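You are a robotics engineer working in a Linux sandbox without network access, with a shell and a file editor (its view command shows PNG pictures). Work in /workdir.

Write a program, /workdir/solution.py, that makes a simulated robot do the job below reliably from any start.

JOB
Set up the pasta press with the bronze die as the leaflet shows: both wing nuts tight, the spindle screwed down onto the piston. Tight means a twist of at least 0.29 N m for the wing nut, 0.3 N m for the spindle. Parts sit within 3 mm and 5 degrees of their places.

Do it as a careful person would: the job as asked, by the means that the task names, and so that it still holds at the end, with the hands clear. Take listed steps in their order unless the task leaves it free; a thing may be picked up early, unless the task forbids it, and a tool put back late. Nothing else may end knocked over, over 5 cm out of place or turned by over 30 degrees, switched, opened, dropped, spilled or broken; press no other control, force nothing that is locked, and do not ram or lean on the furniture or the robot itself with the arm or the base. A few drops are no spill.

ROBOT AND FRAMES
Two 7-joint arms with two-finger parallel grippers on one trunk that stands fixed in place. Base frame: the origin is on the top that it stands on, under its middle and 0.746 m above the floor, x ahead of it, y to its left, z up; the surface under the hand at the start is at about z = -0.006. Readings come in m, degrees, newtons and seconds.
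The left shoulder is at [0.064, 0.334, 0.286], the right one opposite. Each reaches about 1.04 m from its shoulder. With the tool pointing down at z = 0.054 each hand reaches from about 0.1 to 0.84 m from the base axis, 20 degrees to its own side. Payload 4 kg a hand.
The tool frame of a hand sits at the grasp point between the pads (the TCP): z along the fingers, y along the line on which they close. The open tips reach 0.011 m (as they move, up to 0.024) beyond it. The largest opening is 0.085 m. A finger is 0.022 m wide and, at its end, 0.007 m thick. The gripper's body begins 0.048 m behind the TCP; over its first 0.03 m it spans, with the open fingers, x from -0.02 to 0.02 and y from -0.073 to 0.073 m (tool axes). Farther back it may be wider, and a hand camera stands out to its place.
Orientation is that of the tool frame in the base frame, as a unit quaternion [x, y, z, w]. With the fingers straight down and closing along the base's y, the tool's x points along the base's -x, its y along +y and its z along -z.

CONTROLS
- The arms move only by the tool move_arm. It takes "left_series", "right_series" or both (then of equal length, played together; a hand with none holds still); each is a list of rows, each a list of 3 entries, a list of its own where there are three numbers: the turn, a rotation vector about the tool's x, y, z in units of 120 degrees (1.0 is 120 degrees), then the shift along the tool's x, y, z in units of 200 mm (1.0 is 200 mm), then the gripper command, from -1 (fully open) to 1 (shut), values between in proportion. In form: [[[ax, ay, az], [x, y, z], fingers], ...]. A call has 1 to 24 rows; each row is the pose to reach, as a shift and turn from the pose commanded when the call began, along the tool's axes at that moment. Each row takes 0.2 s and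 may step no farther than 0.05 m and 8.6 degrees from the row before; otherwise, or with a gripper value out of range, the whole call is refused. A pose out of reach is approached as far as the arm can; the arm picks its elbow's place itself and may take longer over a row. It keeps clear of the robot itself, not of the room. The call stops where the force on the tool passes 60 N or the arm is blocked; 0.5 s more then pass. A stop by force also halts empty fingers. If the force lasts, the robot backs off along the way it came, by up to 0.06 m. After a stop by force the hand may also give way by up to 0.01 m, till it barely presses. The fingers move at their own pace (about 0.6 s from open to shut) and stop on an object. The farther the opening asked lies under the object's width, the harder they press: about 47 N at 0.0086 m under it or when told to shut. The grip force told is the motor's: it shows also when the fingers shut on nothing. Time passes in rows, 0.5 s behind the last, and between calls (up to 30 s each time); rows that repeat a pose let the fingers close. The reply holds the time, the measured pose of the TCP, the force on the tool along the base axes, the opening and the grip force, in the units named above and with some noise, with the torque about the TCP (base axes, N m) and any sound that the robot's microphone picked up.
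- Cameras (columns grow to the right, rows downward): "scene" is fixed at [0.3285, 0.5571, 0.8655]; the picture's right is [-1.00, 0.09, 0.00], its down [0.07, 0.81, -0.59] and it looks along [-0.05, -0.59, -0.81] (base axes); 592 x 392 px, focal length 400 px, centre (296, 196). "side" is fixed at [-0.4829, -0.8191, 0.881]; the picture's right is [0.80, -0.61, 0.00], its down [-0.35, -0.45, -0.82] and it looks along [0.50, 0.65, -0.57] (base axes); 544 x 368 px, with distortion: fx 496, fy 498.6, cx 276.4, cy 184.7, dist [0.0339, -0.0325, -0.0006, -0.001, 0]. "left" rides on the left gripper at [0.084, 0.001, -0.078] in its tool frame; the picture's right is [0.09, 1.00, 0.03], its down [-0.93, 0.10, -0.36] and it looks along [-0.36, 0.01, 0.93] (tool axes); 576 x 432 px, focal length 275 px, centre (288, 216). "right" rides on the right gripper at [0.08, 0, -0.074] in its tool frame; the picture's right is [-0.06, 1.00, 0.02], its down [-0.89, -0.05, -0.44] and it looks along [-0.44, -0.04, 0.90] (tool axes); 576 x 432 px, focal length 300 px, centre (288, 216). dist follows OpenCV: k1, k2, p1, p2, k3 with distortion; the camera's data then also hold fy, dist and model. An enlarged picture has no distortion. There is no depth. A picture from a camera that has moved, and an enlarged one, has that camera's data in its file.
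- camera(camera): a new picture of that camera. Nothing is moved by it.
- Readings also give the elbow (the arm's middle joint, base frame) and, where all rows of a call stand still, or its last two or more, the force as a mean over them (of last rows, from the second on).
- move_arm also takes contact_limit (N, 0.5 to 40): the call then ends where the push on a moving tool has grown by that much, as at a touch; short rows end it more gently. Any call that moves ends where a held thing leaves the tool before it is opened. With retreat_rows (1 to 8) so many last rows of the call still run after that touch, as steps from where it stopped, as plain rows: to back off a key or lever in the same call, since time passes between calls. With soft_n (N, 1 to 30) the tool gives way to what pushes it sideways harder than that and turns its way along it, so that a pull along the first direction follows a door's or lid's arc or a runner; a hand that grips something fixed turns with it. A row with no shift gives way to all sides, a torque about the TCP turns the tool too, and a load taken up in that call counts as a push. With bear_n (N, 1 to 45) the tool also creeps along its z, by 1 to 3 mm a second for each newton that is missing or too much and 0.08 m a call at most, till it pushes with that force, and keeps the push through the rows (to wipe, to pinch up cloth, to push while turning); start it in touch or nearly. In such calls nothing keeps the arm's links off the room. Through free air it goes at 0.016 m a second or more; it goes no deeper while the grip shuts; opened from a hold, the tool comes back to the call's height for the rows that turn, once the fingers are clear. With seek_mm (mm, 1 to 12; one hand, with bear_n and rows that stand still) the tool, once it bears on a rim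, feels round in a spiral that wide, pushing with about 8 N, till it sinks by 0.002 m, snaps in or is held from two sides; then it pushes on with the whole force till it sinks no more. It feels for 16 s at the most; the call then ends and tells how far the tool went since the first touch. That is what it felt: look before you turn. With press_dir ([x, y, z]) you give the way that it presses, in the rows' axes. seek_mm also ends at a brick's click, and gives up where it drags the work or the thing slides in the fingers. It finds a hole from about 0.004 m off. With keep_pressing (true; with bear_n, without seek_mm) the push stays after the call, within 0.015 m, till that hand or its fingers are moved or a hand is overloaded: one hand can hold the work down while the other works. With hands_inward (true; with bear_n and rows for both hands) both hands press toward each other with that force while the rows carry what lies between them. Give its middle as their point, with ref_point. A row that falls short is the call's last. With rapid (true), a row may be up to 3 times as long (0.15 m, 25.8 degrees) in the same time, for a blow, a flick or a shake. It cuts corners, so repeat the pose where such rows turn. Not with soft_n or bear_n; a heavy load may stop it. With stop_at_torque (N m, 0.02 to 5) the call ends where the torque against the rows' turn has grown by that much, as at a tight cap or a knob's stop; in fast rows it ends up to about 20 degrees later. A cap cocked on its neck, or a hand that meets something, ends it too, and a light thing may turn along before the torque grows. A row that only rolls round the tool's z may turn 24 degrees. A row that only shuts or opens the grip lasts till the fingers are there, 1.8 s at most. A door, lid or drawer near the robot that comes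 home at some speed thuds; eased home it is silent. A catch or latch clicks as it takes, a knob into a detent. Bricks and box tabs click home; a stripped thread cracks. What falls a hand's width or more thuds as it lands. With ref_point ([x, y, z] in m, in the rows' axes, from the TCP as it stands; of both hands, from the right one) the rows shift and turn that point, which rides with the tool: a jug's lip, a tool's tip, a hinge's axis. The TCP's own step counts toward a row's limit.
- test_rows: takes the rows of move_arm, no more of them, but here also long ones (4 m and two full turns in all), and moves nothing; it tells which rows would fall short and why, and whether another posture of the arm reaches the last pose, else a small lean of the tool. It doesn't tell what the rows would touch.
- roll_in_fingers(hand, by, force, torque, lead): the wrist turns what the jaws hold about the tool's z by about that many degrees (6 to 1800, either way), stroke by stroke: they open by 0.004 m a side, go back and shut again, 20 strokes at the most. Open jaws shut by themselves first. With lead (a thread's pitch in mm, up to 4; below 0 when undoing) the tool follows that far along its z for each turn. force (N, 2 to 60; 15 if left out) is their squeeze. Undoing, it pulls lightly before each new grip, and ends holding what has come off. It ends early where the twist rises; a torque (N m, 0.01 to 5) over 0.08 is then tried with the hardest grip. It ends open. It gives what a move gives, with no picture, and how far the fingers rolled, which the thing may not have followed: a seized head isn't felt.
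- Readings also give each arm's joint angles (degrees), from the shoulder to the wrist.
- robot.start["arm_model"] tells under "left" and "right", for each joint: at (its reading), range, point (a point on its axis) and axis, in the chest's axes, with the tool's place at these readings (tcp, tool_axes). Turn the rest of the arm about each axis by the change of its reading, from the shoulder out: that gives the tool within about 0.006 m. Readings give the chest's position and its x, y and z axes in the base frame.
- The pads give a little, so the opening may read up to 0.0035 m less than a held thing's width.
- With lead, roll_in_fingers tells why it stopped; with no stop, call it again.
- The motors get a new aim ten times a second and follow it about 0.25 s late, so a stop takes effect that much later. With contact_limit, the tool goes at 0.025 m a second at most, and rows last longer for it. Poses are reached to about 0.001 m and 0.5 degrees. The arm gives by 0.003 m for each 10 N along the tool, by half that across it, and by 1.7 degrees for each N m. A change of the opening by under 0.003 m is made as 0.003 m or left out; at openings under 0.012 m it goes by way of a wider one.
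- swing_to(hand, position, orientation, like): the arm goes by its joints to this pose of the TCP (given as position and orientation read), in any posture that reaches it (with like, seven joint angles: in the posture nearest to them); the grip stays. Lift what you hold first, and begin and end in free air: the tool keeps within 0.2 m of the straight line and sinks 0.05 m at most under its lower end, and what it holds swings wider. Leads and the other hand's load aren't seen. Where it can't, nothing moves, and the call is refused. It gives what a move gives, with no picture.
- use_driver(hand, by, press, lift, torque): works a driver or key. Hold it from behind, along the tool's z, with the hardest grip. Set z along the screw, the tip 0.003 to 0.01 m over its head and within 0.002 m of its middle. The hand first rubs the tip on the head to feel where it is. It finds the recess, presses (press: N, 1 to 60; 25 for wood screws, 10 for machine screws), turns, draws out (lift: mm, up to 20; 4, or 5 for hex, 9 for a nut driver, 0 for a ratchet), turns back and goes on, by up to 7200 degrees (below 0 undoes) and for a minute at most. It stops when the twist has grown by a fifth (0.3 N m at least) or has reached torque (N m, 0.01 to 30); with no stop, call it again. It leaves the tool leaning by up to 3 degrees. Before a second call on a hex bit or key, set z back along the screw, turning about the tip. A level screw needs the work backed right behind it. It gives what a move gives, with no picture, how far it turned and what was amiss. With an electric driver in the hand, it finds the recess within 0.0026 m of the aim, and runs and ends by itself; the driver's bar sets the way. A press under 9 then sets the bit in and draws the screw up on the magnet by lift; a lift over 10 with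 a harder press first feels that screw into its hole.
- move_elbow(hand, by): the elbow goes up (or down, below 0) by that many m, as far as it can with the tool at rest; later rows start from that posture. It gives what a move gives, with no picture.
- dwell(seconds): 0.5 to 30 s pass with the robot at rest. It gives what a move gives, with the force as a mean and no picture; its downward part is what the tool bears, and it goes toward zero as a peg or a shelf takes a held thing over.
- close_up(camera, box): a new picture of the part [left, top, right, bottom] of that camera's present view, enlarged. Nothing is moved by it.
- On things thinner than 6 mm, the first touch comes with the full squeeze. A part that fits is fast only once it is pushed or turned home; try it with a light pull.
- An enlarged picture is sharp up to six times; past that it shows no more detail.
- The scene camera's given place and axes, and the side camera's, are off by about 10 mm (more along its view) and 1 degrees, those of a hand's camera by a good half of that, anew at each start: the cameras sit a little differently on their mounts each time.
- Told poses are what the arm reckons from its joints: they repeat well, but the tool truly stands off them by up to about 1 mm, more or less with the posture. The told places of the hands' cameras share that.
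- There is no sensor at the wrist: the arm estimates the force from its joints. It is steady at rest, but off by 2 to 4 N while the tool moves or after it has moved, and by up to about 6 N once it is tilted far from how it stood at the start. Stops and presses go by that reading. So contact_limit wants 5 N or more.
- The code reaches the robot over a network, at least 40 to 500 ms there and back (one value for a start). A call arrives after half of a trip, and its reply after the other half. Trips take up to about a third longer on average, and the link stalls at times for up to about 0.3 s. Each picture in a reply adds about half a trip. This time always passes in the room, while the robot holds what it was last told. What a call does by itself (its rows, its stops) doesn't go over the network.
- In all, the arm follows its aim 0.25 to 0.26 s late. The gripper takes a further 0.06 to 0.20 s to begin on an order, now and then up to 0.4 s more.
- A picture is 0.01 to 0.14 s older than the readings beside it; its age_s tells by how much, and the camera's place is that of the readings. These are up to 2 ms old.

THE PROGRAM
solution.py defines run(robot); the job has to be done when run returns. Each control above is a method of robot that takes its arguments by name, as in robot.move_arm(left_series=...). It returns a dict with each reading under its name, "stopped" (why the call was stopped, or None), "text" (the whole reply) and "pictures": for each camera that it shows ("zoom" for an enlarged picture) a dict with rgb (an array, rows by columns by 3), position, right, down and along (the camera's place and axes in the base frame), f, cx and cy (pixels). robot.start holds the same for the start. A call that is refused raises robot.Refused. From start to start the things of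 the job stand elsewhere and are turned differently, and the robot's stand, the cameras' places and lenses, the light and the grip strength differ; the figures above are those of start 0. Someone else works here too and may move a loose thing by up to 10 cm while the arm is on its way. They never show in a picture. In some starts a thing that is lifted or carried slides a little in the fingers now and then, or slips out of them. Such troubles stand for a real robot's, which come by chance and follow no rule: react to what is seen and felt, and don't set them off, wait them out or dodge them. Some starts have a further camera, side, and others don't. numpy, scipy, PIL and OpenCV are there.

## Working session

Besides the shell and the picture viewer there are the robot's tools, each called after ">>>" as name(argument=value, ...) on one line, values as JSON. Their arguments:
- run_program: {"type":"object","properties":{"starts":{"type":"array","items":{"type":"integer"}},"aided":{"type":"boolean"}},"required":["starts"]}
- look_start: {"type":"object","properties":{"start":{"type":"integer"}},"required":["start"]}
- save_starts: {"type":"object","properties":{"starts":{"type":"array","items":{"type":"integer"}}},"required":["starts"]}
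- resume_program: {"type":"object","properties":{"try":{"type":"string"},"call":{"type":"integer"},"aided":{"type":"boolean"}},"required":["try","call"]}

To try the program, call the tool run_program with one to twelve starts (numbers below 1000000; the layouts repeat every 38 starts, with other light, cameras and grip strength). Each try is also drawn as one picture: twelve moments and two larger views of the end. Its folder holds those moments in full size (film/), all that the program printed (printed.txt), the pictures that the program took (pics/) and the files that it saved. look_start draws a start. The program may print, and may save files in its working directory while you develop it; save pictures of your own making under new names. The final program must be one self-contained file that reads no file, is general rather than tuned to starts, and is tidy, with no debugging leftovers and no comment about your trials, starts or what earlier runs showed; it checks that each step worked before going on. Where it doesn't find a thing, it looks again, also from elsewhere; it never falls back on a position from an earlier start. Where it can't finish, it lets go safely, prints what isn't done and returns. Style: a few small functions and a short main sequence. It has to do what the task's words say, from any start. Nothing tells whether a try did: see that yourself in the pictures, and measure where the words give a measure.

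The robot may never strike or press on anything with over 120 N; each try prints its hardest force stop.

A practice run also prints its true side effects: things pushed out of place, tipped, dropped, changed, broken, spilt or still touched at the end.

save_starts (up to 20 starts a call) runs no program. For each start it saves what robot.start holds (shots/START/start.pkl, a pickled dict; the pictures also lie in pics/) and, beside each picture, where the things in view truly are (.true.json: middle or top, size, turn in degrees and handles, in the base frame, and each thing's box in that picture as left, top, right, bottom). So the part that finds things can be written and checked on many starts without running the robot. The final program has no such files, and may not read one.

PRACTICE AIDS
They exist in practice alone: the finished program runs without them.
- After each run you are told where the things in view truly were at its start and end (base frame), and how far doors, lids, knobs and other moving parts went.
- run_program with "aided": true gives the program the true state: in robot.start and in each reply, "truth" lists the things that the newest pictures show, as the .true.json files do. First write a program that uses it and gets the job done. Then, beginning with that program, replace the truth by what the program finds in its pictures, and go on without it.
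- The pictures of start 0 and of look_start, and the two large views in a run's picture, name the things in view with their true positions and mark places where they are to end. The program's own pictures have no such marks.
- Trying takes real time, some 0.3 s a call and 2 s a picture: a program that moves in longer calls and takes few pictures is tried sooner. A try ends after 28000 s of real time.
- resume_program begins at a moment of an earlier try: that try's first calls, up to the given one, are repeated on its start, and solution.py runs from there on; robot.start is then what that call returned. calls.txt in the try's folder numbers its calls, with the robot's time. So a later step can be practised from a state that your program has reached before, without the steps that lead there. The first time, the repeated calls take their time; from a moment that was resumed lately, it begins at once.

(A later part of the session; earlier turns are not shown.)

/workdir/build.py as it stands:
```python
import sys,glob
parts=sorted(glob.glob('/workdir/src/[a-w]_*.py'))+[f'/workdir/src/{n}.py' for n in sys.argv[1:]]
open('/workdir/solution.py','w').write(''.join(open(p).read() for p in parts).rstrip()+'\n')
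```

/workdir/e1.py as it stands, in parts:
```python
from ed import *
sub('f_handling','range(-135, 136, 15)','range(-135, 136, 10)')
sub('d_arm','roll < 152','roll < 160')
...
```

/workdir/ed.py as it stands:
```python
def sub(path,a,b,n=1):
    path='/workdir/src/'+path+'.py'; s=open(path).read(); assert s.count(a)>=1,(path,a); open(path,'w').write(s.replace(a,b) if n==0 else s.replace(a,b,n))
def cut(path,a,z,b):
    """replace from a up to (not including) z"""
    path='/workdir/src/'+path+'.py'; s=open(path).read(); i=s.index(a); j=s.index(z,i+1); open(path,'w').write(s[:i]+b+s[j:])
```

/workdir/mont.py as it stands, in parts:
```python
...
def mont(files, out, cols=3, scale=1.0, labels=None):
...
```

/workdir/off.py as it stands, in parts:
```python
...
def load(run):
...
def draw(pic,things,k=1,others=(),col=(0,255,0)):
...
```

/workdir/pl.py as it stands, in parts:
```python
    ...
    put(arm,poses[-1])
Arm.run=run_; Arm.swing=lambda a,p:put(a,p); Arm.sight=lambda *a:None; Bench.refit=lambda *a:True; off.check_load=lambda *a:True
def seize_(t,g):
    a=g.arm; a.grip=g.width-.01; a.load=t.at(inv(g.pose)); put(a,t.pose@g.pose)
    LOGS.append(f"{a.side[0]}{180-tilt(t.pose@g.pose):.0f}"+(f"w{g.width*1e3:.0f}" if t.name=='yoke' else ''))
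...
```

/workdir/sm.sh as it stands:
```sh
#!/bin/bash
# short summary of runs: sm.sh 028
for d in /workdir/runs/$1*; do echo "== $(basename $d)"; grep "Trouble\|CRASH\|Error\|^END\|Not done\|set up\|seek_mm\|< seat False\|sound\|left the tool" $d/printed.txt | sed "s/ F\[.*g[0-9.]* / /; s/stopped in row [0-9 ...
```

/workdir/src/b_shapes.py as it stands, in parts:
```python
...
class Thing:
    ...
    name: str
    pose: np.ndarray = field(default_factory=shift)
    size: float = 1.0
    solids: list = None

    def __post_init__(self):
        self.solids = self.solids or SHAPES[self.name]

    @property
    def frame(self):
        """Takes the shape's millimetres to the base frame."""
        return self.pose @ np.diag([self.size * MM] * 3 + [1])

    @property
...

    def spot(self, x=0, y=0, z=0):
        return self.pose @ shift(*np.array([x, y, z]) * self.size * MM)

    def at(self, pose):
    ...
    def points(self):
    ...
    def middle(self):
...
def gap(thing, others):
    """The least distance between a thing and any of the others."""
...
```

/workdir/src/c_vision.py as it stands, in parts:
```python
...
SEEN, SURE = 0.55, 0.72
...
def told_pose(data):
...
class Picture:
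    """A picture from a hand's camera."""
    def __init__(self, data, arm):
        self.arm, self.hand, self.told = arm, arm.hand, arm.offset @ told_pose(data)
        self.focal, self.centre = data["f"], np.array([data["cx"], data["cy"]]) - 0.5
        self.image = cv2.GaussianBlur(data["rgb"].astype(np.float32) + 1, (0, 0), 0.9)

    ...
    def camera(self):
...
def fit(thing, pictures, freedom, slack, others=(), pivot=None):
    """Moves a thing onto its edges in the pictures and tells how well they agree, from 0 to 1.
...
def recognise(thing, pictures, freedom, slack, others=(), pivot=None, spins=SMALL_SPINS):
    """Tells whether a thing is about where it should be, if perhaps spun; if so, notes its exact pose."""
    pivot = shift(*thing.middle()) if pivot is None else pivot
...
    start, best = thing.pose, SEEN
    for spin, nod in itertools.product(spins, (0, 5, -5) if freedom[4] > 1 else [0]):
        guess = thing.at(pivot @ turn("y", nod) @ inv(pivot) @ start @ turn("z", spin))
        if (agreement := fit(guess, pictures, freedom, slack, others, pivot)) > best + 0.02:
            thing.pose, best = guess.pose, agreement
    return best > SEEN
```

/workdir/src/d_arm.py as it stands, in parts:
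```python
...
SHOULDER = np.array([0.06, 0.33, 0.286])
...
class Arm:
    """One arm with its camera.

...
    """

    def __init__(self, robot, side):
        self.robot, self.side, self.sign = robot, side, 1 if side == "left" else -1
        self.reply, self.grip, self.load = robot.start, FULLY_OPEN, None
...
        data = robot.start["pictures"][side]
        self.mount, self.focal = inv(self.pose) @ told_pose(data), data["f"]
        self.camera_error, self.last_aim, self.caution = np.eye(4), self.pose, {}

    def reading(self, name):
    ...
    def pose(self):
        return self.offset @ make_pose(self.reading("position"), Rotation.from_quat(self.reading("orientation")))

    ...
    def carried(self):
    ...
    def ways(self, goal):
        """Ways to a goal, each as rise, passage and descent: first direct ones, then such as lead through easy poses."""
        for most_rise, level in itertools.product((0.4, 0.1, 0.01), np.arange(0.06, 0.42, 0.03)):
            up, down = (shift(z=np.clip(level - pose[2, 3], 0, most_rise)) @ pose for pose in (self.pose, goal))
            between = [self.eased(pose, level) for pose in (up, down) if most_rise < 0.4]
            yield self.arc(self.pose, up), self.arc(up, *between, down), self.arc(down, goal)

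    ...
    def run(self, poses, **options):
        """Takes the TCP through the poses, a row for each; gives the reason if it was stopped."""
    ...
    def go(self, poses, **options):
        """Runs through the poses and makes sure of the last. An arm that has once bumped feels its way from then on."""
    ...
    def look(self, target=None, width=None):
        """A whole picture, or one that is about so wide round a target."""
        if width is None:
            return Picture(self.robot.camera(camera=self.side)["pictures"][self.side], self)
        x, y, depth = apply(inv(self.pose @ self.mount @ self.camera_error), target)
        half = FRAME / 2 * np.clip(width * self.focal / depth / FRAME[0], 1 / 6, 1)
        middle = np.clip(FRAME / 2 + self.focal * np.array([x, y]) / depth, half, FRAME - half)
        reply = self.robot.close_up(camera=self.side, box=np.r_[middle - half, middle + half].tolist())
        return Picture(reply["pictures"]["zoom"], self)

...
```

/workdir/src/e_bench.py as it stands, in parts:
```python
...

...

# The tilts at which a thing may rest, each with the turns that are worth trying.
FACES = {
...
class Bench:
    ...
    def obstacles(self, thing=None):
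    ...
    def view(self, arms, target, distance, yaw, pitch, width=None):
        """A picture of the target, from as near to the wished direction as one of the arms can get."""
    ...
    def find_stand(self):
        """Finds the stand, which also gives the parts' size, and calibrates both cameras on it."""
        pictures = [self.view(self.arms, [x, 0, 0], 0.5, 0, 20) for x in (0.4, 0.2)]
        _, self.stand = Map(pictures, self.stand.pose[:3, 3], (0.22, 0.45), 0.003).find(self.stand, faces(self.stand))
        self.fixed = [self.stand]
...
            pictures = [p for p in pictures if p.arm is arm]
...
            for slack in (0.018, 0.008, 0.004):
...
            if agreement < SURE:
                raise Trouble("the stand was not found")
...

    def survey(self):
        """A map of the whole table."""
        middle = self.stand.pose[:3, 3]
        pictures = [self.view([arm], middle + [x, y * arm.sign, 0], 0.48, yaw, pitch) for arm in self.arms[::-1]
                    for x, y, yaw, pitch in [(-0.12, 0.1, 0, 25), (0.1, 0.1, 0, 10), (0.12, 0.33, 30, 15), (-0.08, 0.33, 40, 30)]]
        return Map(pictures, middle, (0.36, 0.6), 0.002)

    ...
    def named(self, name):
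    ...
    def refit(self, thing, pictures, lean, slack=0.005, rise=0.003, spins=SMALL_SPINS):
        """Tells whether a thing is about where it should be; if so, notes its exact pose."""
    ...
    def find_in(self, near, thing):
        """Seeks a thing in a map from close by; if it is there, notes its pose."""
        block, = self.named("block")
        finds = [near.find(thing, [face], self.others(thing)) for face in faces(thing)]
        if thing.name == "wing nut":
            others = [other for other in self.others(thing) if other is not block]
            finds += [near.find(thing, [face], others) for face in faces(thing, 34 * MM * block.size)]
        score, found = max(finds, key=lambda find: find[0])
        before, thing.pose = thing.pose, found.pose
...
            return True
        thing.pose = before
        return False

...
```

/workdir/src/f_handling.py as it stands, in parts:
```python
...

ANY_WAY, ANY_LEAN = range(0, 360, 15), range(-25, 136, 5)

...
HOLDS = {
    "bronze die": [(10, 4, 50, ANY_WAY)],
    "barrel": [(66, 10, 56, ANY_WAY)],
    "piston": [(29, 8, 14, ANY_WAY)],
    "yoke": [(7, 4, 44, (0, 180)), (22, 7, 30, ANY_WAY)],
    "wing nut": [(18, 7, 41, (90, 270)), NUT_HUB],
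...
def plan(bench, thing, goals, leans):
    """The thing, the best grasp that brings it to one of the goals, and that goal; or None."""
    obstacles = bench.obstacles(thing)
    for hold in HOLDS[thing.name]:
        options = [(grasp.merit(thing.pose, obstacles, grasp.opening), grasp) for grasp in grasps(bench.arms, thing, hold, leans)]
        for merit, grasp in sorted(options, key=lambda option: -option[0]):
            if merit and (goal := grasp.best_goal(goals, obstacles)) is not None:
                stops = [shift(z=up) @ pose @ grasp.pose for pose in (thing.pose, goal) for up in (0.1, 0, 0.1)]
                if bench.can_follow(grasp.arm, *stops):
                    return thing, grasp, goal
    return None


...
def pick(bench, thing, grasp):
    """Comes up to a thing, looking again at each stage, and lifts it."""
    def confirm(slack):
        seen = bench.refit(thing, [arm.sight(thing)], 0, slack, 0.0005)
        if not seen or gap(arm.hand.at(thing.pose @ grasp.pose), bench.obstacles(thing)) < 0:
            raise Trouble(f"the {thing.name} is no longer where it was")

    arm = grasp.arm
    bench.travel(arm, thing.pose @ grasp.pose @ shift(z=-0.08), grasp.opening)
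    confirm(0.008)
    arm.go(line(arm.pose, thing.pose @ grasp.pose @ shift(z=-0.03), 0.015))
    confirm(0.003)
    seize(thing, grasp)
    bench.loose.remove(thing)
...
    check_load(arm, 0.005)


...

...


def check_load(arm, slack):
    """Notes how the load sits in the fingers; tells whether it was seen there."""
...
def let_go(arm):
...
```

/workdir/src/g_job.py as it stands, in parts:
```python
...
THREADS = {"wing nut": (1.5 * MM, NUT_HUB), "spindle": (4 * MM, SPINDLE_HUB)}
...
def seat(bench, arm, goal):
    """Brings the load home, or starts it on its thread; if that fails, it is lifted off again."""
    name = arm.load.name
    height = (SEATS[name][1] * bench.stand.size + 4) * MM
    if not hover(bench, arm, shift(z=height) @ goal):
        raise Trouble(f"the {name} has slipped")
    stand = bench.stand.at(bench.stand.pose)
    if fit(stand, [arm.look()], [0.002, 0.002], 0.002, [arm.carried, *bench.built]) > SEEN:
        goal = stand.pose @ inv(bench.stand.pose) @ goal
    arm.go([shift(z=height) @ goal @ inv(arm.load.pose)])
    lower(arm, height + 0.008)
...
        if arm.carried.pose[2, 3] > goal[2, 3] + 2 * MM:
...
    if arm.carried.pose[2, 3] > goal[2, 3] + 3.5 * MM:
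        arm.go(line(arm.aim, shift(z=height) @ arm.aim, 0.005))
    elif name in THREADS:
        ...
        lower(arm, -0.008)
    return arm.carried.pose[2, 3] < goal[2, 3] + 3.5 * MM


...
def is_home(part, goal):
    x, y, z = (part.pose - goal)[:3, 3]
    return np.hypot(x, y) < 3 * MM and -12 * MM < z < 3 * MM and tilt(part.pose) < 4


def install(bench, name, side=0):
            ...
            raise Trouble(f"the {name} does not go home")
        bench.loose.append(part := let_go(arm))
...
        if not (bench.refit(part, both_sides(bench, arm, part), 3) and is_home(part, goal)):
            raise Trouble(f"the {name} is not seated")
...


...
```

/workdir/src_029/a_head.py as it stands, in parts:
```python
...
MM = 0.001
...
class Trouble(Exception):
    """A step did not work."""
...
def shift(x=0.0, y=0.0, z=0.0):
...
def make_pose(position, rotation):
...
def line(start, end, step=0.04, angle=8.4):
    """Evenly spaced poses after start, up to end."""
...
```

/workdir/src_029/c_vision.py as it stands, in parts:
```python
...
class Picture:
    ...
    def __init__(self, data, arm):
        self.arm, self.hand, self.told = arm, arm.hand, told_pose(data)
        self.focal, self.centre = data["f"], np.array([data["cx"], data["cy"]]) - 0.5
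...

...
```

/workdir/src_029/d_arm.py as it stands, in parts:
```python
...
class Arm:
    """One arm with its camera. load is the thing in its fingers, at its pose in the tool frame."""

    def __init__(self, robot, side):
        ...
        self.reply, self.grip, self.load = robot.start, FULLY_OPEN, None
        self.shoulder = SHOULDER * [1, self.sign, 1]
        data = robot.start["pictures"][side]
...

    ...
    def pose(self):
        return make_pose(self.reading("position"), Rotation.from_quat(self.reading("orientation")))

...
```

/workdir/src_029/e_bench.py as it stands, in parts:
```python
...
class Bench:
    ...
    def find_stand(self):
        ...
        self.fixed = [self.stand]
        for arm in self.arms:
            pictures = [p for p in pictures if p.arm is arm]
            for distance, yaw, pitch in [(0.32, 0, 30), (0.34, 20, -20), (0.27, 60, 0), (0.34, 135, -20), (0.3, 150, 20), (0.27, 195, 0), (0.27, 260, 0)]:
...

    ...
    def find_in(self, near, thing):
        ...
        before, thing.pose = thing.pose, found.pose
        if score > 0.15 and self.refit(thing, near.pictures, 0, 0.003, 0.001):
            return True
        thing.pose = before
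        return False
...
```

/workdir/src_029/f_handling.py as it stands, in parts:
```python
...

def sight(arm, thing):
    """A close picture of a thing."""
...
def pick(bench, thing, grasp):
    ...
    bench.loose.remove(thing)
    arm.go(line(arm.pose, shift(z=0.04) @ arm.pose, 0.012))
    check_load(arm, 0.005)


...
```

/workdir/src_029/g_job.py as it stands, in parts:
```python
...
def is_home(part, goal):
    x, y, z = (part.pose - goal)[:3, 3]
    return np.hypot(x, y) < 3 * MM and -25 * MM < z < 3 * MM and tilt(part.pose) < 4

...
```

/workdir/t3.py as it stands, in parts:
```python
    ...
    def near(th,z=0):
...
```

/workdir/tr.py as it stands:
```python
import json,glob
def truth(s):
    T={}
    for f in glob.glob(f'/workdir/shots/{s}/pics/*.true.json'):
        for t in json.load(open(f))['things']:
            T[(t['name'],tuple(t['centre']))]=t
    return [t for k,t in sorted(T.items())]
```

View /workdir/v/a.png

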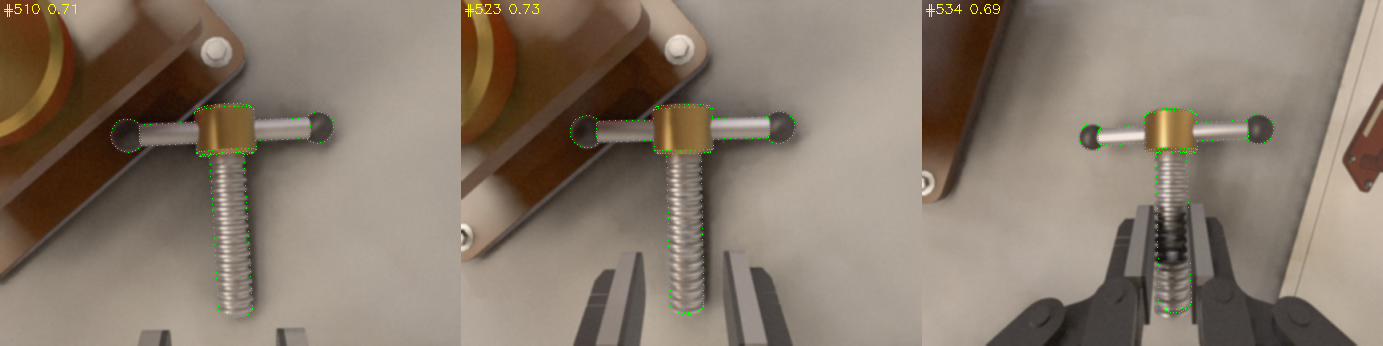

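```bash
cd /workdir && python3 - <<'P'
from ed import *
sub('b_shapes','''    def spot(self''','''    @property
    def is_round(self):
        return not any(any(solid.core + solid.at) for solid in self.solids)

    def spot(self''')
sub('c_vision','''    start, best = thing.pose, SEEN
''','''    if thing.is_round:
        spins, freedom = [0], freedom[:5]
    start, best = thing.pose, SEEN
''')
sub('c_vision','arm, arm.hand, told_pose(data)','arm, arm.hand, arm.offset @ told_pose(data)')
sub('d_arm','''    """One arm with its camera. load is the thing in its fingers, at its pose in the tool frame."""
''','''    """One arm with its camera.

    load is the thing in its fingers, at its pose in the tool frame. offset makes its poses agree with the other arm's.
    """
''')
sub('d_arm','self.shoulder = SHOULDER * [1, self.sign, 1]','self.shoulder, self.offset = SHOULDER * [1, self.sign, 1], np.eye(4)')
sub('d_arm','return make_pose(self.reading("position")','return self.offset @ make_pose(self.reading("position")')
sub('d_arm','itertools.product((0.4, 0.1),','itertools.product((0.4, 0.1, 0.01),')
cut('e_bench','        for arm in self.arms:\n            pictures = [p for','    def survey','''        for arm, size_freedom in zip(self.arms, (0.03, 0)):
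            pictures = [p for p in pictures if p.arm is arm]
            pictures += [self.view([arm], self.stand.spot(z=85)[:3, 3], *view, 0.26) for view in STAND_VIEWS]
            seen = self.stand if size_freedom else self.stand.at(self.stand.pose)
            for slack in (0.018, 0.008, 0.004):
                agreement = fit(seen, pictures, [0.02, 0.02, 0.01, 0, 0, 5, size_freedom] + [0.005] * 3 + [0.6] * 3, slack)
            if agreement < SURE:
                raise Trouble("the stand was not found")
            correction = shift(*(self.stand.pose - seen.pose)[:3, 3])
            arm.offset, arm.last_aim = correction @ arm.offset, correction @ arm.last_aim

''')
sub('e_bench','''# The tilts at which''','''# The distances, yaws and pitches from which each camera looks at the stand.
STAND_VIEWS = [(0.32, 0, 30), (0.34, 20, -20), (0.27, 60, 0), (0.34, 135, -20), (0.3, 150, 20), (0.27, 195, 0), (0.27, 260, 0)]

# The tilts at which''')
sub('e_bench','''        if score > 0.15 and self.refit(thing, near.pictures, 0, 0.003, 0.001):
            return True
''','''        if score > 0.15 and (self.refit(thing, near.pictures, 0, 0.003, 0.001)
                             or self.refit(thing, [near.pictures[-1].arm.sight(thing)], 0, 0.003, 0.001)):
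            return True
''')
cut('f_handling','def sight(','def seize','')
sub('f_handling','sight(arm, thing)','arm.sight(thing)',0)
sub('d_arm','''        return Picture(reply["pictures"]["zoom"], self)
''','''        return Picture(reply["pictures"]["zoom"], self)

    def sight(self, thing):
        return self.look(thing.middle(), 2.7 * norm(thing.points() - thing.middle(), axis=1).max() + 0.03)
''')
sub('f_handling','range(0, 136, 5)','range(-25, 136, 5)')
sub('f_handling','''    arm.go(line(arm.pose, shift(z=0.04) @ arm.pose, 0.012))
    check_load(arm, 0.005)
''','''    lift(bench, arm)
    check_load(arm, 0.005)


def lift(bench, arm):
    """Raises the load a little: straight up if there is room, else away from what is near."""
    def room(way):
        return min(0.01, *(gap(body.at(way @ body.pose), bench.obstacles()) for body in (arm.hand, arm.carried)))

    way = max((shift(x, y, 0.04) for x, y in itertools.product((0, 0.01, -0.01), repeat=2)), key=room)
    arm.go(line(arm.pose, way @ arm.pose, 0.012))
''')
sub('g_job','''    if arm.carried.pose[2, 3] > goal[2, 3] + 2 * MM:
        arm.run([arm.aim] * 3, bear_n=42 if name == "piston" else 12, seek_mm=4)
''','''    for search in ({}, {"seek_mm": 4}, {}):
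        if arm.carried.pose[2, 3] > goal[2, 3] + 2 * MM:
            arm.run([arm.aim] * 3, bear_n=38 if name == "piston" else 12, **search)
''')
sub('g_job','''        bench.loose.append(part := let_go(arm))
''','''        bench.loose.append(part := let_go(arm))
        if name not in THREADS:
            part.pose = goal
''')
sub('g_job','-25 * MM < z < 3 * MM','-12 * MM < z < 3 * MM')
s=open('pl.py').read().replace("off.sight=lambda","Arm.sight=lambda"); open('pl.py','w').write(s)
P
python3 build.py dev; export OMP_NUM_THREADS=1; python3 pl.py 0 1 8 12 3 2>&1 | cut -c1-200
```

```text
0/1 17s br:r0 | ba:l0 | pi:l0 | yo:l0w45 | wi:r5 ->28,27 r0 | wi:r5 ->28,27 r0 | sp:r0
0/8 25s br:l0 | ba:l0 | pi:r0 | yo:r0w45 | wi:l0 | wi:l10 ->37,-19 r0 | sp:r30 ->40,2 l0
0/12 15s br:r0 | ba:r0 | pi:r0 | yo:l0w41 | wi:r0 | wi:r5 ->30,15 r0 | sp:r30 ->30,15 r0
0/3 29s br:r5 ->42,4 l0 | ba:l0 | pi:l0 | yo:l0w41 | wi:r0 | wi:r0 | sp:r24 ->41,-0L l30 ->41,6 l0
```

```bash
cd /workdir && python3 - <<'P'
from ed import *
sub('g_job','-12 * MM < z < 3 * MM','-20 * MM < z < 3 * MM')
sub('f_handling','''    for hold in HOLDS[thing.name]:
''','''    among_pegs = thing.name == "wing nut" and gap(thing, bench.named("block")) < 0.003
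    for hold in HOLDS[thing.name][:1 if among_pegs else None]:
''')
P
python3 build.py dev
```

```text
(no output)
```

>>> run_program(starts=[12,13,14,15,16,17,18,19])

```text
start 12: the program ran to its end; ended at 1605 s after 910 calls; force stops 0; side effects: none; picture: runs/032_start12/film.png
truly, at the start (base frame, m): bronze die middle [0.393, -0.128, -0.002], turned 83.0 degrees; loaded barrel middle [0.273, 0.074, 0.027], turned 166.0 degrees; piston middle [0.211, 0.163, 0.009], turned -84.0 degrees; yoke middle [0.105, -0.144, 0.006], turned 62.0 degrees; wing nut middle [0.282, -0.41, 0.034], turned -97.0 degrees; wing nut middle [0.268, -0.481, 0.034], turned -152.0 degrees; spindle middle [0.444, -0.336, 0.002], turned -165.0 degrees; leaflet middle [0.623, -0.094, 0.122], turned -92.0 degrees; steel ribbon die middle [0.354, -0.051, -0.002], turned -40.0 degrees; flour bag middle [0.647, -0.577, 0.089], turned -85.0 degrees; parts block middle [0.26, -0.405, 0.011], turned -78.0 degrees; flour bag middle [0.691, -0.729, 0.089], turned -101.0 degrees
truly, at the end (base frame, m): bronze die middle [0.287, -0.198, 0.046], turned 131.0 degrees; loaded barrel middle [0.286, -0.198, 0.08], turned 172.0 degrees; piston middle [0.287, -0.197, 0.11], turned -49.0 degrees; yoke middle [0.287, -0.198, 0.129], turned 91.0 degrees; wing nut middle [0.288, -0.25, 0.137], turned -47.0 degrees; wing nut middle [0.286, -0.146, 0.137], turned 17.0 degrees; spindle middle [0.287, -0.198, 0.169], turned -158.0 degrees; flour bag middle [0.647, -0.577, 0.089], turned -85.0 degrees; flour bag middle [0.691, -0.729, 0.089], turned -101.0 degrees

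start 13: the program ran to its end; ended at 601 s after 311 calls; force stops 0; side effects: none; picture: runs/032_start13/film.png
truly, at the start (base frame, m): bronze die middle [0.298, 0.335, -0.003], turned -44.0 degrees; loaded barrel middle [0.039, 0.151, 0.026], turned 129.0 degrees; piston middle [0.313, 0.096, 0.007], turned 103.0 degrees; yoke middle [0.396, -0.095, 0.004], turned -147.0 degrees; wing nut middle [0.365, -0.247, 0.033], turned 40.0 degrees; wing nut middle [0.345, -0.313, 0.033], turned -41.0 degrees; spindle middle [0.24, -0.179, 0.0], turned -112.0 degrees; steel ribbon die middle [0.34, 0.208, -0.003], turned -34.0 degrees; parts block middle [0.383, -0.245, 0.01], turned -106.0 degrees; leaflet middle [0.631, 0.019, 0.116], turned -95.0 degrees
truly, at the end (base frame, m): bronze die middle [0.297, -0.007, 0.045], turned -36.0 degrees; loaded barrel middle [0.297, -0.008, 0.08], turned 101.0 degrees; piston middle [0.297, -0.008, 0.115], turned 105.0 degrees; yoke middle [0.396, -0.095, 0.004], turned -147.0 degrees; wing nut middle [0.365, -0.247, 0.033], turned 40.0 degrees; wing nut middle [0.345, -0.313, 0.033], turned -41.0 degrees; spindle middle [0.24, -0.179, 0.0], turned -112.0 degrees; flour bag middle [0.651, -0.407, 0.096]; parts block middle [0.383, -0.245, 0.01], turned -106.0 degrees; flour bag middle [0.687, -0.545, 0.096]

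start 14: the program ran to its end; ended at 924 s after 629 calls; force stops 0; side effects: none; picture: runs/032_start14/film.png
truly, at the start (base frame, m): bronze die middle [0.039, 0.154, 0.006], turned 167.0 degrees; loaded barrel middle [0.112, -0.005, 0.035], turned -112.0 degrees; piston middle [0.162, 0.111, 0.016], turned 172.0 degrees; yoke middle [0.169, -0.122, 0.014], turned -70.0 degrees; wing nut middle [0.328, -0.188, 0.042], turned -69.0 degrees; wing nut middle [0.294, -0.263, 0.042], turned -56.0 degrees; spindle middle [0.334, 0.13, 0.01], turned -166.0 degrees; leaflet middle [0.553, 0.136, 0.132], turned -79.0 degrees; steel ribbon die middle [0.309, 0.253, 0.006], turned -64.0 degrees; parts block middle [0.323, -0.191, 0.019], turned -116.0 degrees
truly, at the end (base frame, m): bronze die middle [0.239, 0.017, 0.054], turned 127.0 degrees; loaded barrel middle [0.144, 0.056, 0.027], turned 173.0 degrees; piston middle [0.15, 0.228, 0.016], turned -132.0 degrees; yoke middle [0.169, -0.122, 0.014], turned -70.0 degrees; wing nut middle [0.328, -0.188, 0.042], turned -69.0 degrees; wing nut middle [0.294, -0.263, 0.042], turned -56.0 degrees; spindle middle [0.334, 0.13, 0.01], turned -166.0 degrees; flour bag middle [0.646, -0.371, 0.105]; flour bag middle [0.679, -0.507, 0.105]; steel ribbon die middle [0.309, 0.253, 0.006], turned -64.0 degrees; parts block middle [0.323, -0.191, 0.019], turned -116.0 degrees

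start 15: the program ran to its end; ended at 2189 s after 1225 calls; force stops 0; side effects: press spindle was dropped, not set down; picture: runs/032_start15/film.png
truly, at the start (base frame, m): bronze die middle [0.405, 0.001, 0.002], turned -31.0 degrees; loaded barrel middle [0.304, 0.269, 0.032], turned -168.0 degrees; piston middle [0.473, 0.266, 0.013], turned 164.0 degrees; yoke middle [0.152, -0.205, 0.01], turned -133.0 degrees; wing nut middle [0.393, -0.293, 0.039], turned -124.0 degrees; wing nut middle [0.429, -0.328, 0.039], turned 179.0 degrees; spindle middle [0.285, -0.255, 0.006], turned 100.0 degrees; steel ribbon die middle [0.398, 0.105, 0.002], turned -140.0 degrees; parts block middle [0.414, -0.283, 0.016], turned -90.0 degrees; leaflet middle [0.615, -0.071, 0.13], turned -88.0 degrees
truly, at the end (base frame, m):

start 16: the program ran to its end; ended at 1801 s after 993 calls; force stops 0; side effects: none; picture: runs/032_start16/film.png
truly, at the start (base frame, m): bronze die middle [0.226, 0.265, 0.003], turned 132.0 degrees; loaded barrel middle [0.475, 0.365, 0.033], turned 138.0 degrees; piston middle [0.337, -0.045, 0.014], turned 21.0 degrees; yoke middle [0.4, -0.008, 0.011], turned 101.0 degrees; wing nut middle [0.401, -0.224, 0.04], turned -90.0 degrees; wing nut middle [0.382, -0.262, 0.04], turned -9.0 degrees; spindle middle [0.171, -0.187, 0.007], turned -135.0 degrees; leaflet middle [0.586, 0.076, 0.139], turned -94.0 degrees; steel ribbon die middle [0.393, 0.185, 0.003], turned -83.0 degrees; parts block middle [0.382, -0.222, 0.017], turned -82.0 degrees
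truly, at the end (base frame, m): bronze die middle [0.265, 0.035, 0.052], turned 125.0 degrees; loaded barrel middle [0.266, 0.035, 0.086], turned 96.0 degrees; piston middle [0.266, 0.035, 0.116], turned 67.0 degrees; yoke middle [0.266, 0.035, 0.136], turned 84.0 degrees; wing nut middle [0.26, -0.018, 0.144], turned 89.0 degrees; wing nut middle [0.27, 0.087, 0.144], turned -116.0 degrees; spindle middle [0.266, 0.035, 0.176], turned 44.0 degrees; flour bag middle [0.624, -0.409, 0.102]; flour bag middle [0.582, -0.565, 0.102]; parts block middle [0.382, -0.222, 0.017], turned -82.0 degrees

start 17: the program ran to its end; ended at 1686 s after 874 calls; force stops 0; side effects: none; picture: runs/032_start17/film.png
truly, at the start (base frame, m): bronze die middle [0.534, 0.292, -0.002], turned 165.0 degrees; loaded barrel middle [0.274, 0.154, 0.029], turned -12.0 degrees; piston middle [0.343, 0.194, 0.009], turned -78.0 degrees; yoke middle [0.205, -0.371, 0.006], turned 112.0 degrees; wing nut middle [0.367, -0.289, 0.037], turned -86.0 degrees; wing nut middle [0.38, -0.364, 0.037], turned 161.0 degrees; spindle middle [0.512, -0.363, 0.002], turned -144.0 degrees; steel ribbon die middle [0.404, 0.105, -0.002], turned -131.0 degrees; leaflet middle [0.588, -0.018, 0.122], turned -103.0 degrees; parts block middle [0.371, -0.301, 0.012], turned -96.0 degrees; flour bag middle [0.678, -0.462, 0.091]
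truly, at the end (base frame, m): bronze die middle [0.299, -0.087, 0.049], turned 121.0 degrees; loaded barrel middle [0.299, -0.086, 0.086], turned -26.0 degrees; piston middle [0.299, -0.087, 0.118], turned -110.0 degrees; yoke middle [0.299, -0.087, 0.139], turned 91.0 degrees; wing nut middle [0.297, -0.03, 0.148], turned -161.0 degrees; wing nut middle [0.299, -0.143, 0.148], turned -20.0 degrees; spindle middle [0.299, -0.087, 0.182], turned -169.0 degrees; flour bag middle [0.649, -0.612, 0.091]; flour bag middle [0.678, -0.462, 0.091]; parts block middle [0.371, -0.301, 0.012], turned -96.0 degrees

start 18: the program ran to its end; ended at 1506 s after 882 calls; force stops 0; side effects: none; picture: runs/032_start18/film.png
truly, at the start (base frame, m): bronze die middle [0.179, -0.07, 0.005], turned -135.0 degrees; loaded barrel middle [0.163, 0.077, 0.034], turned -53.0 degrees; piston middle [0.1, 0.178, 0.015], turned -77.0 degrees; yoke middle [0.178, -0.198, 0.012], turned 55.0 degrees; wing nut middle [0.283, -0.283, 0.041], turned -104.0 degrees; wing nut middle [0.331, -0.335, 0.041], turned 64.0 degrees; spindle middle [0.397, -0.065, 0.009], turned -114.0 degrees; leaflet middle [0.59, -0.023, 0.141], turned -100.0 degrees; flour bag middle [0.618, -0.444, 0.095], turned -115.0 degrees; steel ribbon die middle [0.338, 0.16, 0.005], turned -63.0 degrees; parts block middle [0.294, -0.276, 0.018], turned -74.0 degrees; flour bag middle [0.596, -0.614, 0.095], turned -117.0 degrees
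truly, at the end (base frame, m): bronze die middle [0.279, 0.001, 0.053], turned -51.0 degrees; loaded barrel middle [0.279, 0.001, 0.088], turned -74.0 degrees; piston middle [0.279, 0.001, 0.118], turned -97.0 degrees; yoke middle [0.279, 0.001, 0.138], turned 84.0 degrees; wing nut middle [0.284, 0.054, 0.146], turned 176.0 degrees; wing nut middle [0.273, -0.052, 0.146], turned 49.0 degrees; spindle middle [0.279, 0.0, 0.179], turned -20.0 degrees; flour bag middle [0.618, -0.444, 0.095], turned -115.0 degrees; flour bag middle [0.596, -0.614, 0.095], turned -117.0 degrees; parts block middle [0.294, -0.276, 0.018], turned -74.0 degrees

start 19: the program ran to its end; ended at 2092 s after 981 calls; force stops 0; side effects: none; picture: runs/032_start19/film.png
truly, at the start (base frame, m): bronze die middle [0.198, 0.289, 0.003], turned 161.0 degrees; loaded barrel middle [0.232, 0.404, 0.032], turned -104.0 degrees; piston middle [0.339, 0.353, 0.013], turned -12.0 degrees; yoke middle [0.156, -0.177, 0.01], turned -152.0 degrees; wing nut middle [0.398, -0.213, 0.039], turned 41.0 degrees; wing nut middle [0.385, -0.295, 0.039], turned 131.0 degrees; spindle middle [0.165, 0.162, 0.006], turned 42.0 degrees; leaflet middle [0.55, 0.152, 0.134], turned -87.0 degrees; parts block middle [0.408, -0.212, 0.016], turned -96.0 degrees; steel ribbon die middle [0.385, 0.297, 0.003], turned -44.0 degrees
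truly, at the end (base frame, m): bronze die middle [0.279, 0.091, 0.051], turned 148.0 degrees; loaded barrel middle [0.279, 0.091, 0.085], turned 51.0 degrees; piston middle [0.28, 0.091, 0.116], turned -54.0 degrees; yoke middle [0.279, 0.091, 0.136], turned -87.0 degrees; wing nut middle [0.275, 0.144, 0.144], turned 20.0 degrees; wing nut middle [0.281, 0.038, 0.144], turned -71.0 degrees; spindle middle [0.279, 0.091, 0.177], turned 172.0 degrees; parts block middle [0.408, -0.212, 0.016], turned -96.0 degrees; flour bag middle [0.663, -0.306, 0.092]; flour bag middle [0.667, -0.481, 0.092]
```

```bash
cd /workdir; ./sm.sh 032 | grep -v "^bronze" | cut -c1-130 | uniq -c | cut -c7-
```

```text
1 == 032_start12
1    c224 t314 r seek38 [288.2 -199.1 148.7 yaw 90.2 tilt 178.4]  {'the right tool went since the first touch': [0.0007, -0.0007, -0
1 < seat False
1    c238 t346 r seek38 [286.9 -197.8 141.4 yaw 92.3 tilt 178.8]  {'the right tool went since the first touch': [-0.0002, 0.0002, -0
1 < seat False
1    c251 t376 r seek38 [287.4 -198.3 134.2 yaw 91.9 tilt 177.3]  {'the right tool went since the first touch': [-0.0003, -0.0011, -
1 The press is set up.
1 END c910 t1605 r1476 cpu134 mem338
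1 6.06 2.78 0.77 0.71 0.24 6.28 2.67 0.99 0.34 -0.25 0.31 0.00 10.63 3.94 1.27 0.70 
1 == 032_start13
1    c225 t315 l seek38 [293.5 -7.4 150.8 yaw -59.5 tilt 178.3]  {'the left tool went since the first touch': [-0.0034, -0.0006, 0.0
1 < seat False
1    c241 t350 l seek38 [296.7 -8.6 144.9 yaw -61.2 tilt 178.9]  {'the left tool went since the first touch': [-0.0004, -0.0008, 0.0
1 Trouble: the piston is not seated
5 Trouble: the piston cannot be gripped
1 Not done: push in the piston; put on the yoke; start the first wing nut; run down the first wing nut; start the second wing nut; t
1 END c311 t601 r1028 cpu511 mem331
1 
1 == 032_start14
1    c180 t270 l {} [181.2 -0.2 180.9 yaw -37.0 tilt 179.8] left the tool; the commanded pose is now the  {'heard': 'thud'}
1 Trouble: the left arm stopped:  the held thing left the tool; the commanded pose is now the measured one
5 Trouble: the barrel was not found
1 Not done: put on the barrel; push in the piston; put on the yoke; start the first wing nut; run down the first wing nut; start the
1 END c629 t924 r762 cpu67 mem460
1 
1 == 032_start15
1 Trouble: the bronze die is no longer where it was
1    c291 t460 l seek12 [302.8 -54.7 152.5 yaw -94.1 tilt 179.0]  {'the left tool went since the first touch': [-0.0004, 0.0006, -0.
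1    c719 t1400 r {} [349.0 29.3 238.1 yaw -20.3 tilt 177.1] left the tool; the commanded pose is now th {'heard': 'thud'}
1 Trouble: the right arm stopped:  the held thing left the tool; the commanded pose is now the measured one
5 Trouble: the spindle was not found
1 Not done: start the spindle; tighten the spindle
1 END c1225 t2189 r1853 cpu217 mem679
1 6.30 2.56 0.87 0.38 5.88 2.60 0.83 0.25 -0.33 0.32 -0.06 
1 == 032_start16
1    c225 t307 r seek38 [265.3 35.5 155.0 yaw 55.0 tilt 178.9]  {'the right tool went since the first touch': [0.0, 0.0, -0.0006]}
1 < seat False
1    c240 t341 r seek38 [265.6 35.8 150.3 yaw 54.8 tilt 178.5]  {'the right tool went since the first touch': [0.0002, 0.0, -0.0001]
1 < seat False
1    c255 t360 r seek38 [265.7 34.6 142.5 yaw 54.6 tilt 177.2]  it sank and bears again, or is held from two sides; the com {'the ri
1 < seat False
1 Trouble: the spindle is no longer where it was
1 The press is set up.
1 END c993 t1801 r1663 cpu152 mem339
1 6.70 3.08 0.95 0.54 6.78 3.25 0.82 0.93 0.32 -0.20 0.49 0.15 15.34 5.19 1.26 0.82 
1 == 032_start17
1    c253 t382 l {} [204.2 -366.9 205.4 yaw 82.0 tilt 170.0] left the tool; the commanded pose is now the  
1 Trouble: the left arm stopped:  the held thing left the tool; the commanded pose is now the measured one
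1 The press is set up.
1 END c874 t1686 r1531 cpu132 mem326
1 5.86 2.72 0.71 0.33 5.80 2.52 0.81 0.06 -0.25 0.28 -0.06 18.43 5.01 1.17 0.69 
1 == 032_start18
1 Trouble: the spindle is no longer where it was
1 The press is set up.
1 END c882 t1506 r1371 cpu152 mem338
1 5.53 2.54 0.78 0.21 5.27 2.38 0.92 0.52 -0.34 0.18 0.01 14.30 4.53 1.46 0.73 
1 == 032_start19
1 Trouble: the bronze die is no longer where it was
1    c275 t480 l seek38 [278.8 91.5 143.5 yaw -41.5 tilt 179.0]  {'the left tool went since the first touch': [0.0005, 0.0007, -0.00
1 The press is set up.
1 END c981 t2092 r1788 cpu156 mem337
1 6.88 3.43 1.54 0.53 6.95 3.39 1.53 0.52 -0.10 0.34 -0.08 14.34 4.56 1.12 0.70 
```

```bash
cd /workdir && ./lg.sh 032_start13 | sed -n '/install.*piston/,$p' | sed -n '7,38p' | sed "s/{'bear_n': 38, 'seek_mm': 4}/seek/; s/{'bear_n': 38}/push/; s/{'the.*//" | cut -c1-130;  ./lg.sh 032_start16 | sed -n '/install.*piston/,/install.*yoke/p' | grep "^ c\|seat" | sed "s/{'bear_n': 38, 'seek_mm': 4}/seek/; s/{'bear_n': 38}/push/; s/{'the.*//" | cut -c1-110; grep -h "bear_n': 38}" runs/032_start1[5789]/printed.txt | cut -c1-140
```

```text
> seat c215 t286 r296 [297.1 -6.9 92.8 y-0.4 t0.0]
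 fit#47 piston p[45] q=0.86 [297.0 -7.3 140.1 y-0.6 t0.1] moved [-0.2 0.5 -0.1]
 fit#50 piston p[46] q=0.87 [297.3 -7.5 120.0 y-0.6 t0.2] moved [ 0.3 -0.2 0.3]
 c223 t297 l cl [296.6 -6.6 154.6 y-60.8 t179.0] F[0.5, -0.5, -1.6] T[-0.15, 0.03, -0.02] w13.2 g54.4 STOP12
 c224 t298 l push [296.9 -6.8 150.4 y-60.8 t179.0] F[-4.0, 5.5, 25.8] T[0.12, 0.18, 0.04] w13.2 g54.3 
 c225 t315 l seek [293.5 -7.4 150.8 y-59.5 t178.3] F[7.3, 1.5, 9.7] T[0.09, -0.31, -0.14] w13.2 g54.3 
 c226 t316 l push [294.6 -7.1 146.6 y-60.2 t178.2] F[6.0, 7.1, 29.9] T[0.13, -0.1, 0.16] w13.2 g54.4 
 SHORT c227 left want [294.4 -7.7 174.1 y-59.9 t178.4] is [290.8 -7.0 157.0 y-60.4 t178.7] q[ 41. 25. -20. 107. 12. 49. -7.] model
 SHORT c228 left want [294.4 -7.7 174.1 y-59.9 t178.4] is [291.6 -8.6 173.3 y-60.5 t179.1] q[ 40. 24. -21. 105. 10. 52. -5.] model
< seat False
> seat c229 t320 r342 [297.1 -6.9 92.8 y-0.4 t0.0]
 fit#54 piston p[48] q=0.88 [295.9 -4.7 137.7 y-0.4 t0.6] moved [-0.6 1.7 -2.4]
 fit#57 piston p[49] q=0.88 [296.8 -6.5 119.6 y-0.4 t0.3] moved [ 0. 0.3 -0.5]
 c239 t331 l cl [297.1 -8.4 155.1 y-60.6 t178.8] F[-0.5, 0.4, -1.3] T[-0.12, 0.04, 0.08] w13.2 g54.9 STOP13
 c240 t332 l push [297.0 -7.6 144.7 y-60.6 t178.8] F[-2.0, 4.4, 12.3] T[0.14, 0.19, 0.18] w13.2 g54.5 
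 c241 t350 l seek [296.7 -8.6 144.9 y-61.2 t178.9] F[1.4, 0.9, 3.0] T[-0.12, 0.05, -0.01] w13.2 g54.2 
 c242 t351 l push [296.9 -7.6 142.1 y-60.3 t178.8] F[-2.3, 7.6, 29.4] T[0.41, 0.06, 0.07] w13.2 g54.8 
< seat True
 SHORT c244 left want [296.7 -6.5 187.1 y-60.3 t178.9] is [295.8 -7.4 173.1 y-59.7 t178.8] q[ 39. 24. -21. 105. 10. 52. -4.] model
< let_go piston[296.4 -6.7 95.0 y-0.0 t0.1]
 fit#61 piston p[51, 52] q=0.82 [296.6 -8.5 97.8 y-0.4 t1.1] moved [-0.4 -1.5 5. ]
Trouble: the piston is not seated
> recover c256 t369 r397 
 fit#64 piston p[53, 54] q=0.16 [230.8 -43.2 -10.6 y0.0 t0.0] moved [-2.5 3.9 -0.5]
 fit#65 piston p[55] q=0.12 [233.7 -45.9 -10.2 y0.0 t0.0] moved [ 0.3 1.2 -0. ]
 fit#66 piston p[53, 54] q=0.74 [295.9 -9.8 96.4 y-0.4 t2.4] moved [-0.7 -1.4 -1.4]
> install c271 t390 r412 piston
Trouble: the piston cannot be gripped
> recover c271 t390 r511 
 fit#69 piston p[56, 57] q=0.24 [235.0 -32.2 -10.3 y0.0 t0.0] moved [ 0.7 2.2 -0.1]
 fit#70 piston p[58] q=0.27 [235.0 -31.3 -10.3 y0.0 t0.0] moved [ 0.7 3.1 -0.1]
 fit#71 piston p[56, 57] q=0.74 [295.6 -9.9 96.1 y-0.4 t2.8] moved [-0.3 -0.1 -0.3]
 c212 t277 r cl [337.0 -44.5 40.7 y14.9 t179.8] F[0.3, 1.1, -0.4] T[-0.07, -0.12, 0.13] w25.7 g0.1 
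> seat c215 t280 r264 [266.1 34.4 98.6 y39.7 t0.0]
 c223 t289 r cl [265.0 35.2 162.8 y54.6 t179.2] F[1.3, 0.2, 1.0] T[0.02, 0.16, 0.1] w13.3 g46.4 STOP9
 c224 t291 r push [265.1 35.5 155.3 y54.6 t179.2] F[-1.4, -4.0, 23.0] T[-0.24, 0.17, 0.03] w13.3 g46.6 
 c225 t307 r seek [265.3 35.5 155.0 y55.0 t178.9] F[0.3, -1.7, 7.2] T[-0.04, -0.16, -0.02] w12.8 g46.4 
 c226 t309 r push [265.1 35.6 150.6 y54.5 t178.9] F[-2.7, -5.5, 27.4] T[-0.32, 0.02, -0.06] w12.8 g46.3 
< seat False
> seat c228 t312 r313 [266.1 34.4 98.6 y39.7 t0.0]
 c238 t323 r cl [265.6 35.8 150.6 y54.4 t178.9] F[-0.3, -0.3, -3.1] T[-0.12, -0.14, 0.02] w12.8 g46.6 STOP19
 c239 t324 r push [265.4 35.9 150.1 y54.5 t179.0] F[-6.8, -10.9, 30.0] T[-0.38, -0.11, 0.0] w12.8 g46.4 
 c240 t341 r seek [265.6 35.8 150.3 y54.8 t178.5] F[-0.2, -2.3, 2.2] T[0.3, -0.22, -0.09] w13.3 g46.5 
 c241 t342 r push [265.5 35.8 147.2 y54.4 t178.7] F[-2.2, -7.8, 28.9] T[-0.2, 0.14, 0.07] w13.3 g46.2 
< seat False
> seat c243 t345 r362 [266.1 34.4 98.6 y39.7 t0.0]
 c253 t356 r cl [266.9 36.7 156.9 y54.3 t176.3] F[0.0, 0.0, -2.1] T[-0.07, 0.0, 0.06] w12.8 g46.6 STOP15
 c254 t357 r push [271.4 42.8 151.8 y54.2 t174.7] F[2.5, 1.8, 18.3] T[0.15, -0.37, -0.05] w12.8 g47.0 
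 c255 t360 r seek [265.7 34.6 142.5 y54.6 t177.2] F[-0.6, -0.7, -1.2] T[0.06, -0.09, 0.06] w12.8 g45.9 stopped
< seat True
   c274 t463 l {'bear_n': 38} [278.4 91.0 145.0 yaw -42.3 tilt 178.7] F[-1.0, 2.2, 8.5] T[-0.03, 0.01, -0.05] w13.2 g67.6  
```

```bash
cd /workdir && ./lg.sh 032_start15 | sed -n '/install.*spindle/,$p' | head -32 | cut -c1-150; python3 - <<'P'
from off import *
import re
ims=[];L=[]
for run in ('032_start14','032_start15'):
    arms,P=load(run)
    txt=open(f'runs/{run}/printed.txt').read(); k=int(re.search(r'left the tool.*?fit#\d+ \D+ p\[(\d+)',txt,re.S)[1])
    for i in (k-1,k,k+1): ims.append(draw(P[i],[],.8)); L.append(f'{run} p{i}')
mont(ims,'v/a.png',3,1,L)
P
```

```text
> install c701 t1359 r1254 spindle
> pick c705 t1359 r1268 spindle[243.3 -265.3 1.7 y102.0 t85.5] grasp right w15 [0.0 23.0 41.0 y-90.0 t100.0]
 fit#387 spindle p[100] q=0.86 [241.6 -262.8 2.6 y100.6 t86.1] moved [-1.7 2.5 0.9]
 fit#396 spindle p[101] q=0.86 [241.6 -262.6 2.4 y100.4 t85.9] moved [-0.1 0.2 -0.3]
 c714 t1390 r cl [277.7 -251.0 28.6 y9.5 t169.4] F[-0.3, -1.1, 2.1] T[0.2, 0.11, -0.09] w26.4 g0.1 
 fit#405 spindle p[102] q=0.87 [241.0 -262.1 42.2 y100.3 t86.0] moved [ 0. 0.4 -0.4]
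> put_down c717 t1394 r1285 [235.0 315.0 1.7 y45.0 t85.5]
 c719 t1400 r {} [349.0 29.3 238.1 y-20.3 t177.1] F[0.3, -2.9, 0.4] T[0.46, 0.19, 0.01] w4.8 g0.0 stopped in row 16 (right hand): the held thing left 
 SHORT c719 right want [262.2 288.1 53.4 y-45.0 t174.7] is [349.8 28.8 237.5 y-20.3 t177.1] q[ 20. 36. -54. 84. 29. 77. -96.] model[ 51. 26. 0. 86. 0.
Trouble: the right arm stopped: stopped in row 16 (right hand): the held thing left the tool; the commanded pose is now the measured one
> recover c719 t1400 r1289 
 fit#414 spindle p[103, 104] q=0.38 [384.5 -7.9 -6.8 y80.4 t0.0] moved [-0.6 -0.2 -1.4]
 fit#417 spindle p[105] q=0.42 [385.1 -8.8 -5.5 y80.0 t0.0] moved [-0. -1.1 -0.1]
 fit#420 spindle p[103, 104] q=0.21 [317.6 34.5 -7.7 y72.0 t78.9] moved [ 2.1 -5.5 -2.3]
 fit#437 spindle p[114, 115] q=0.14 [355.8 32.8 7.8 y-92.9 t93.5] moved [ 0.5 -4.5 2.2]
 fit#438 spindle p[116] q=0.10 [353.4 33.3 2.1 y-93.7 t85.9] moved [-1.6 -4.1 0.4]
 fit#447 spindle p[117, 118] q=0.24 [524.1 -233.0 1.4 y-86.1 t85.5] moved [ 0.4 -1.7 -0.3]
 fit#459 spindle p[119] q=0.30 [523.7 -234.0 0.4 y-86.1 t84.2] moved [ 0. -2.8 -1.3]
 fit#465 spindle p[120, 121] q=0.06 [359.2 -139.8 1.4 y-74.0 t84.9] moved [-4.4 6.1 -0.3]
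 fit#481 spindle p[122] q=0.06 [362.0 -139.1 -1.5 y-73.9 t81.3] moved [-0.8 6.8 0.6]
Trouble: the spindle was not found
> recover c813 t1552 r1392 
 fit#483 spindle p[125, 126] q=0.39 [383.1 -8.2 -6.0 y84.2 t0.0] moved [-0.5 1. -0.5]
 fit#488 spindle p[127] q=0.45 [385.3 -8.7 -5.7 y75.8 t0.0] moved [ 1.7 0.6 -0.2]
 fit#493 spindle p[125, 126] q=0.23 [318.9 38.1 -4.2 y72.5 t80.3] moved [ 4.1 -1.9 -2.6]
 fit#498 spindle p[136, 137] q=0.13 [352.6 34.5 1.8 y-91.9 t85.5] moved [-2.4 -5. 0.1]
 fit#507 spindle p[138] q=0.09 [353.1 34.6 2.1 y-92.9 t85.9] moved [-1.8 -4.9 0.4]
 fit#519 spindle p[139, 140] q=0.26 [523.2 -236.1 -2.3 y-83.8 t81.4] moved [-2.3 -0. -4.1]
 fit#529 spindle p[141] q=0.31 [523.4 -239.5 -2.1 y-87.2 t80.6] moved [-1.4 -3.3 0. ]
 fit#534 spindle p[142, 143] q=0.01 [368.5 -179.1 1.4 y-86.9 t85.0] moved [-1.4 0.8 -0.3]
 fit#543 spindle p[144] q=0.02 [370.1 -180.3 1.7 y-87.4 t85.5] moved [ 0.2 -0.4 0. ]
Trouble: the spindle was not found
```

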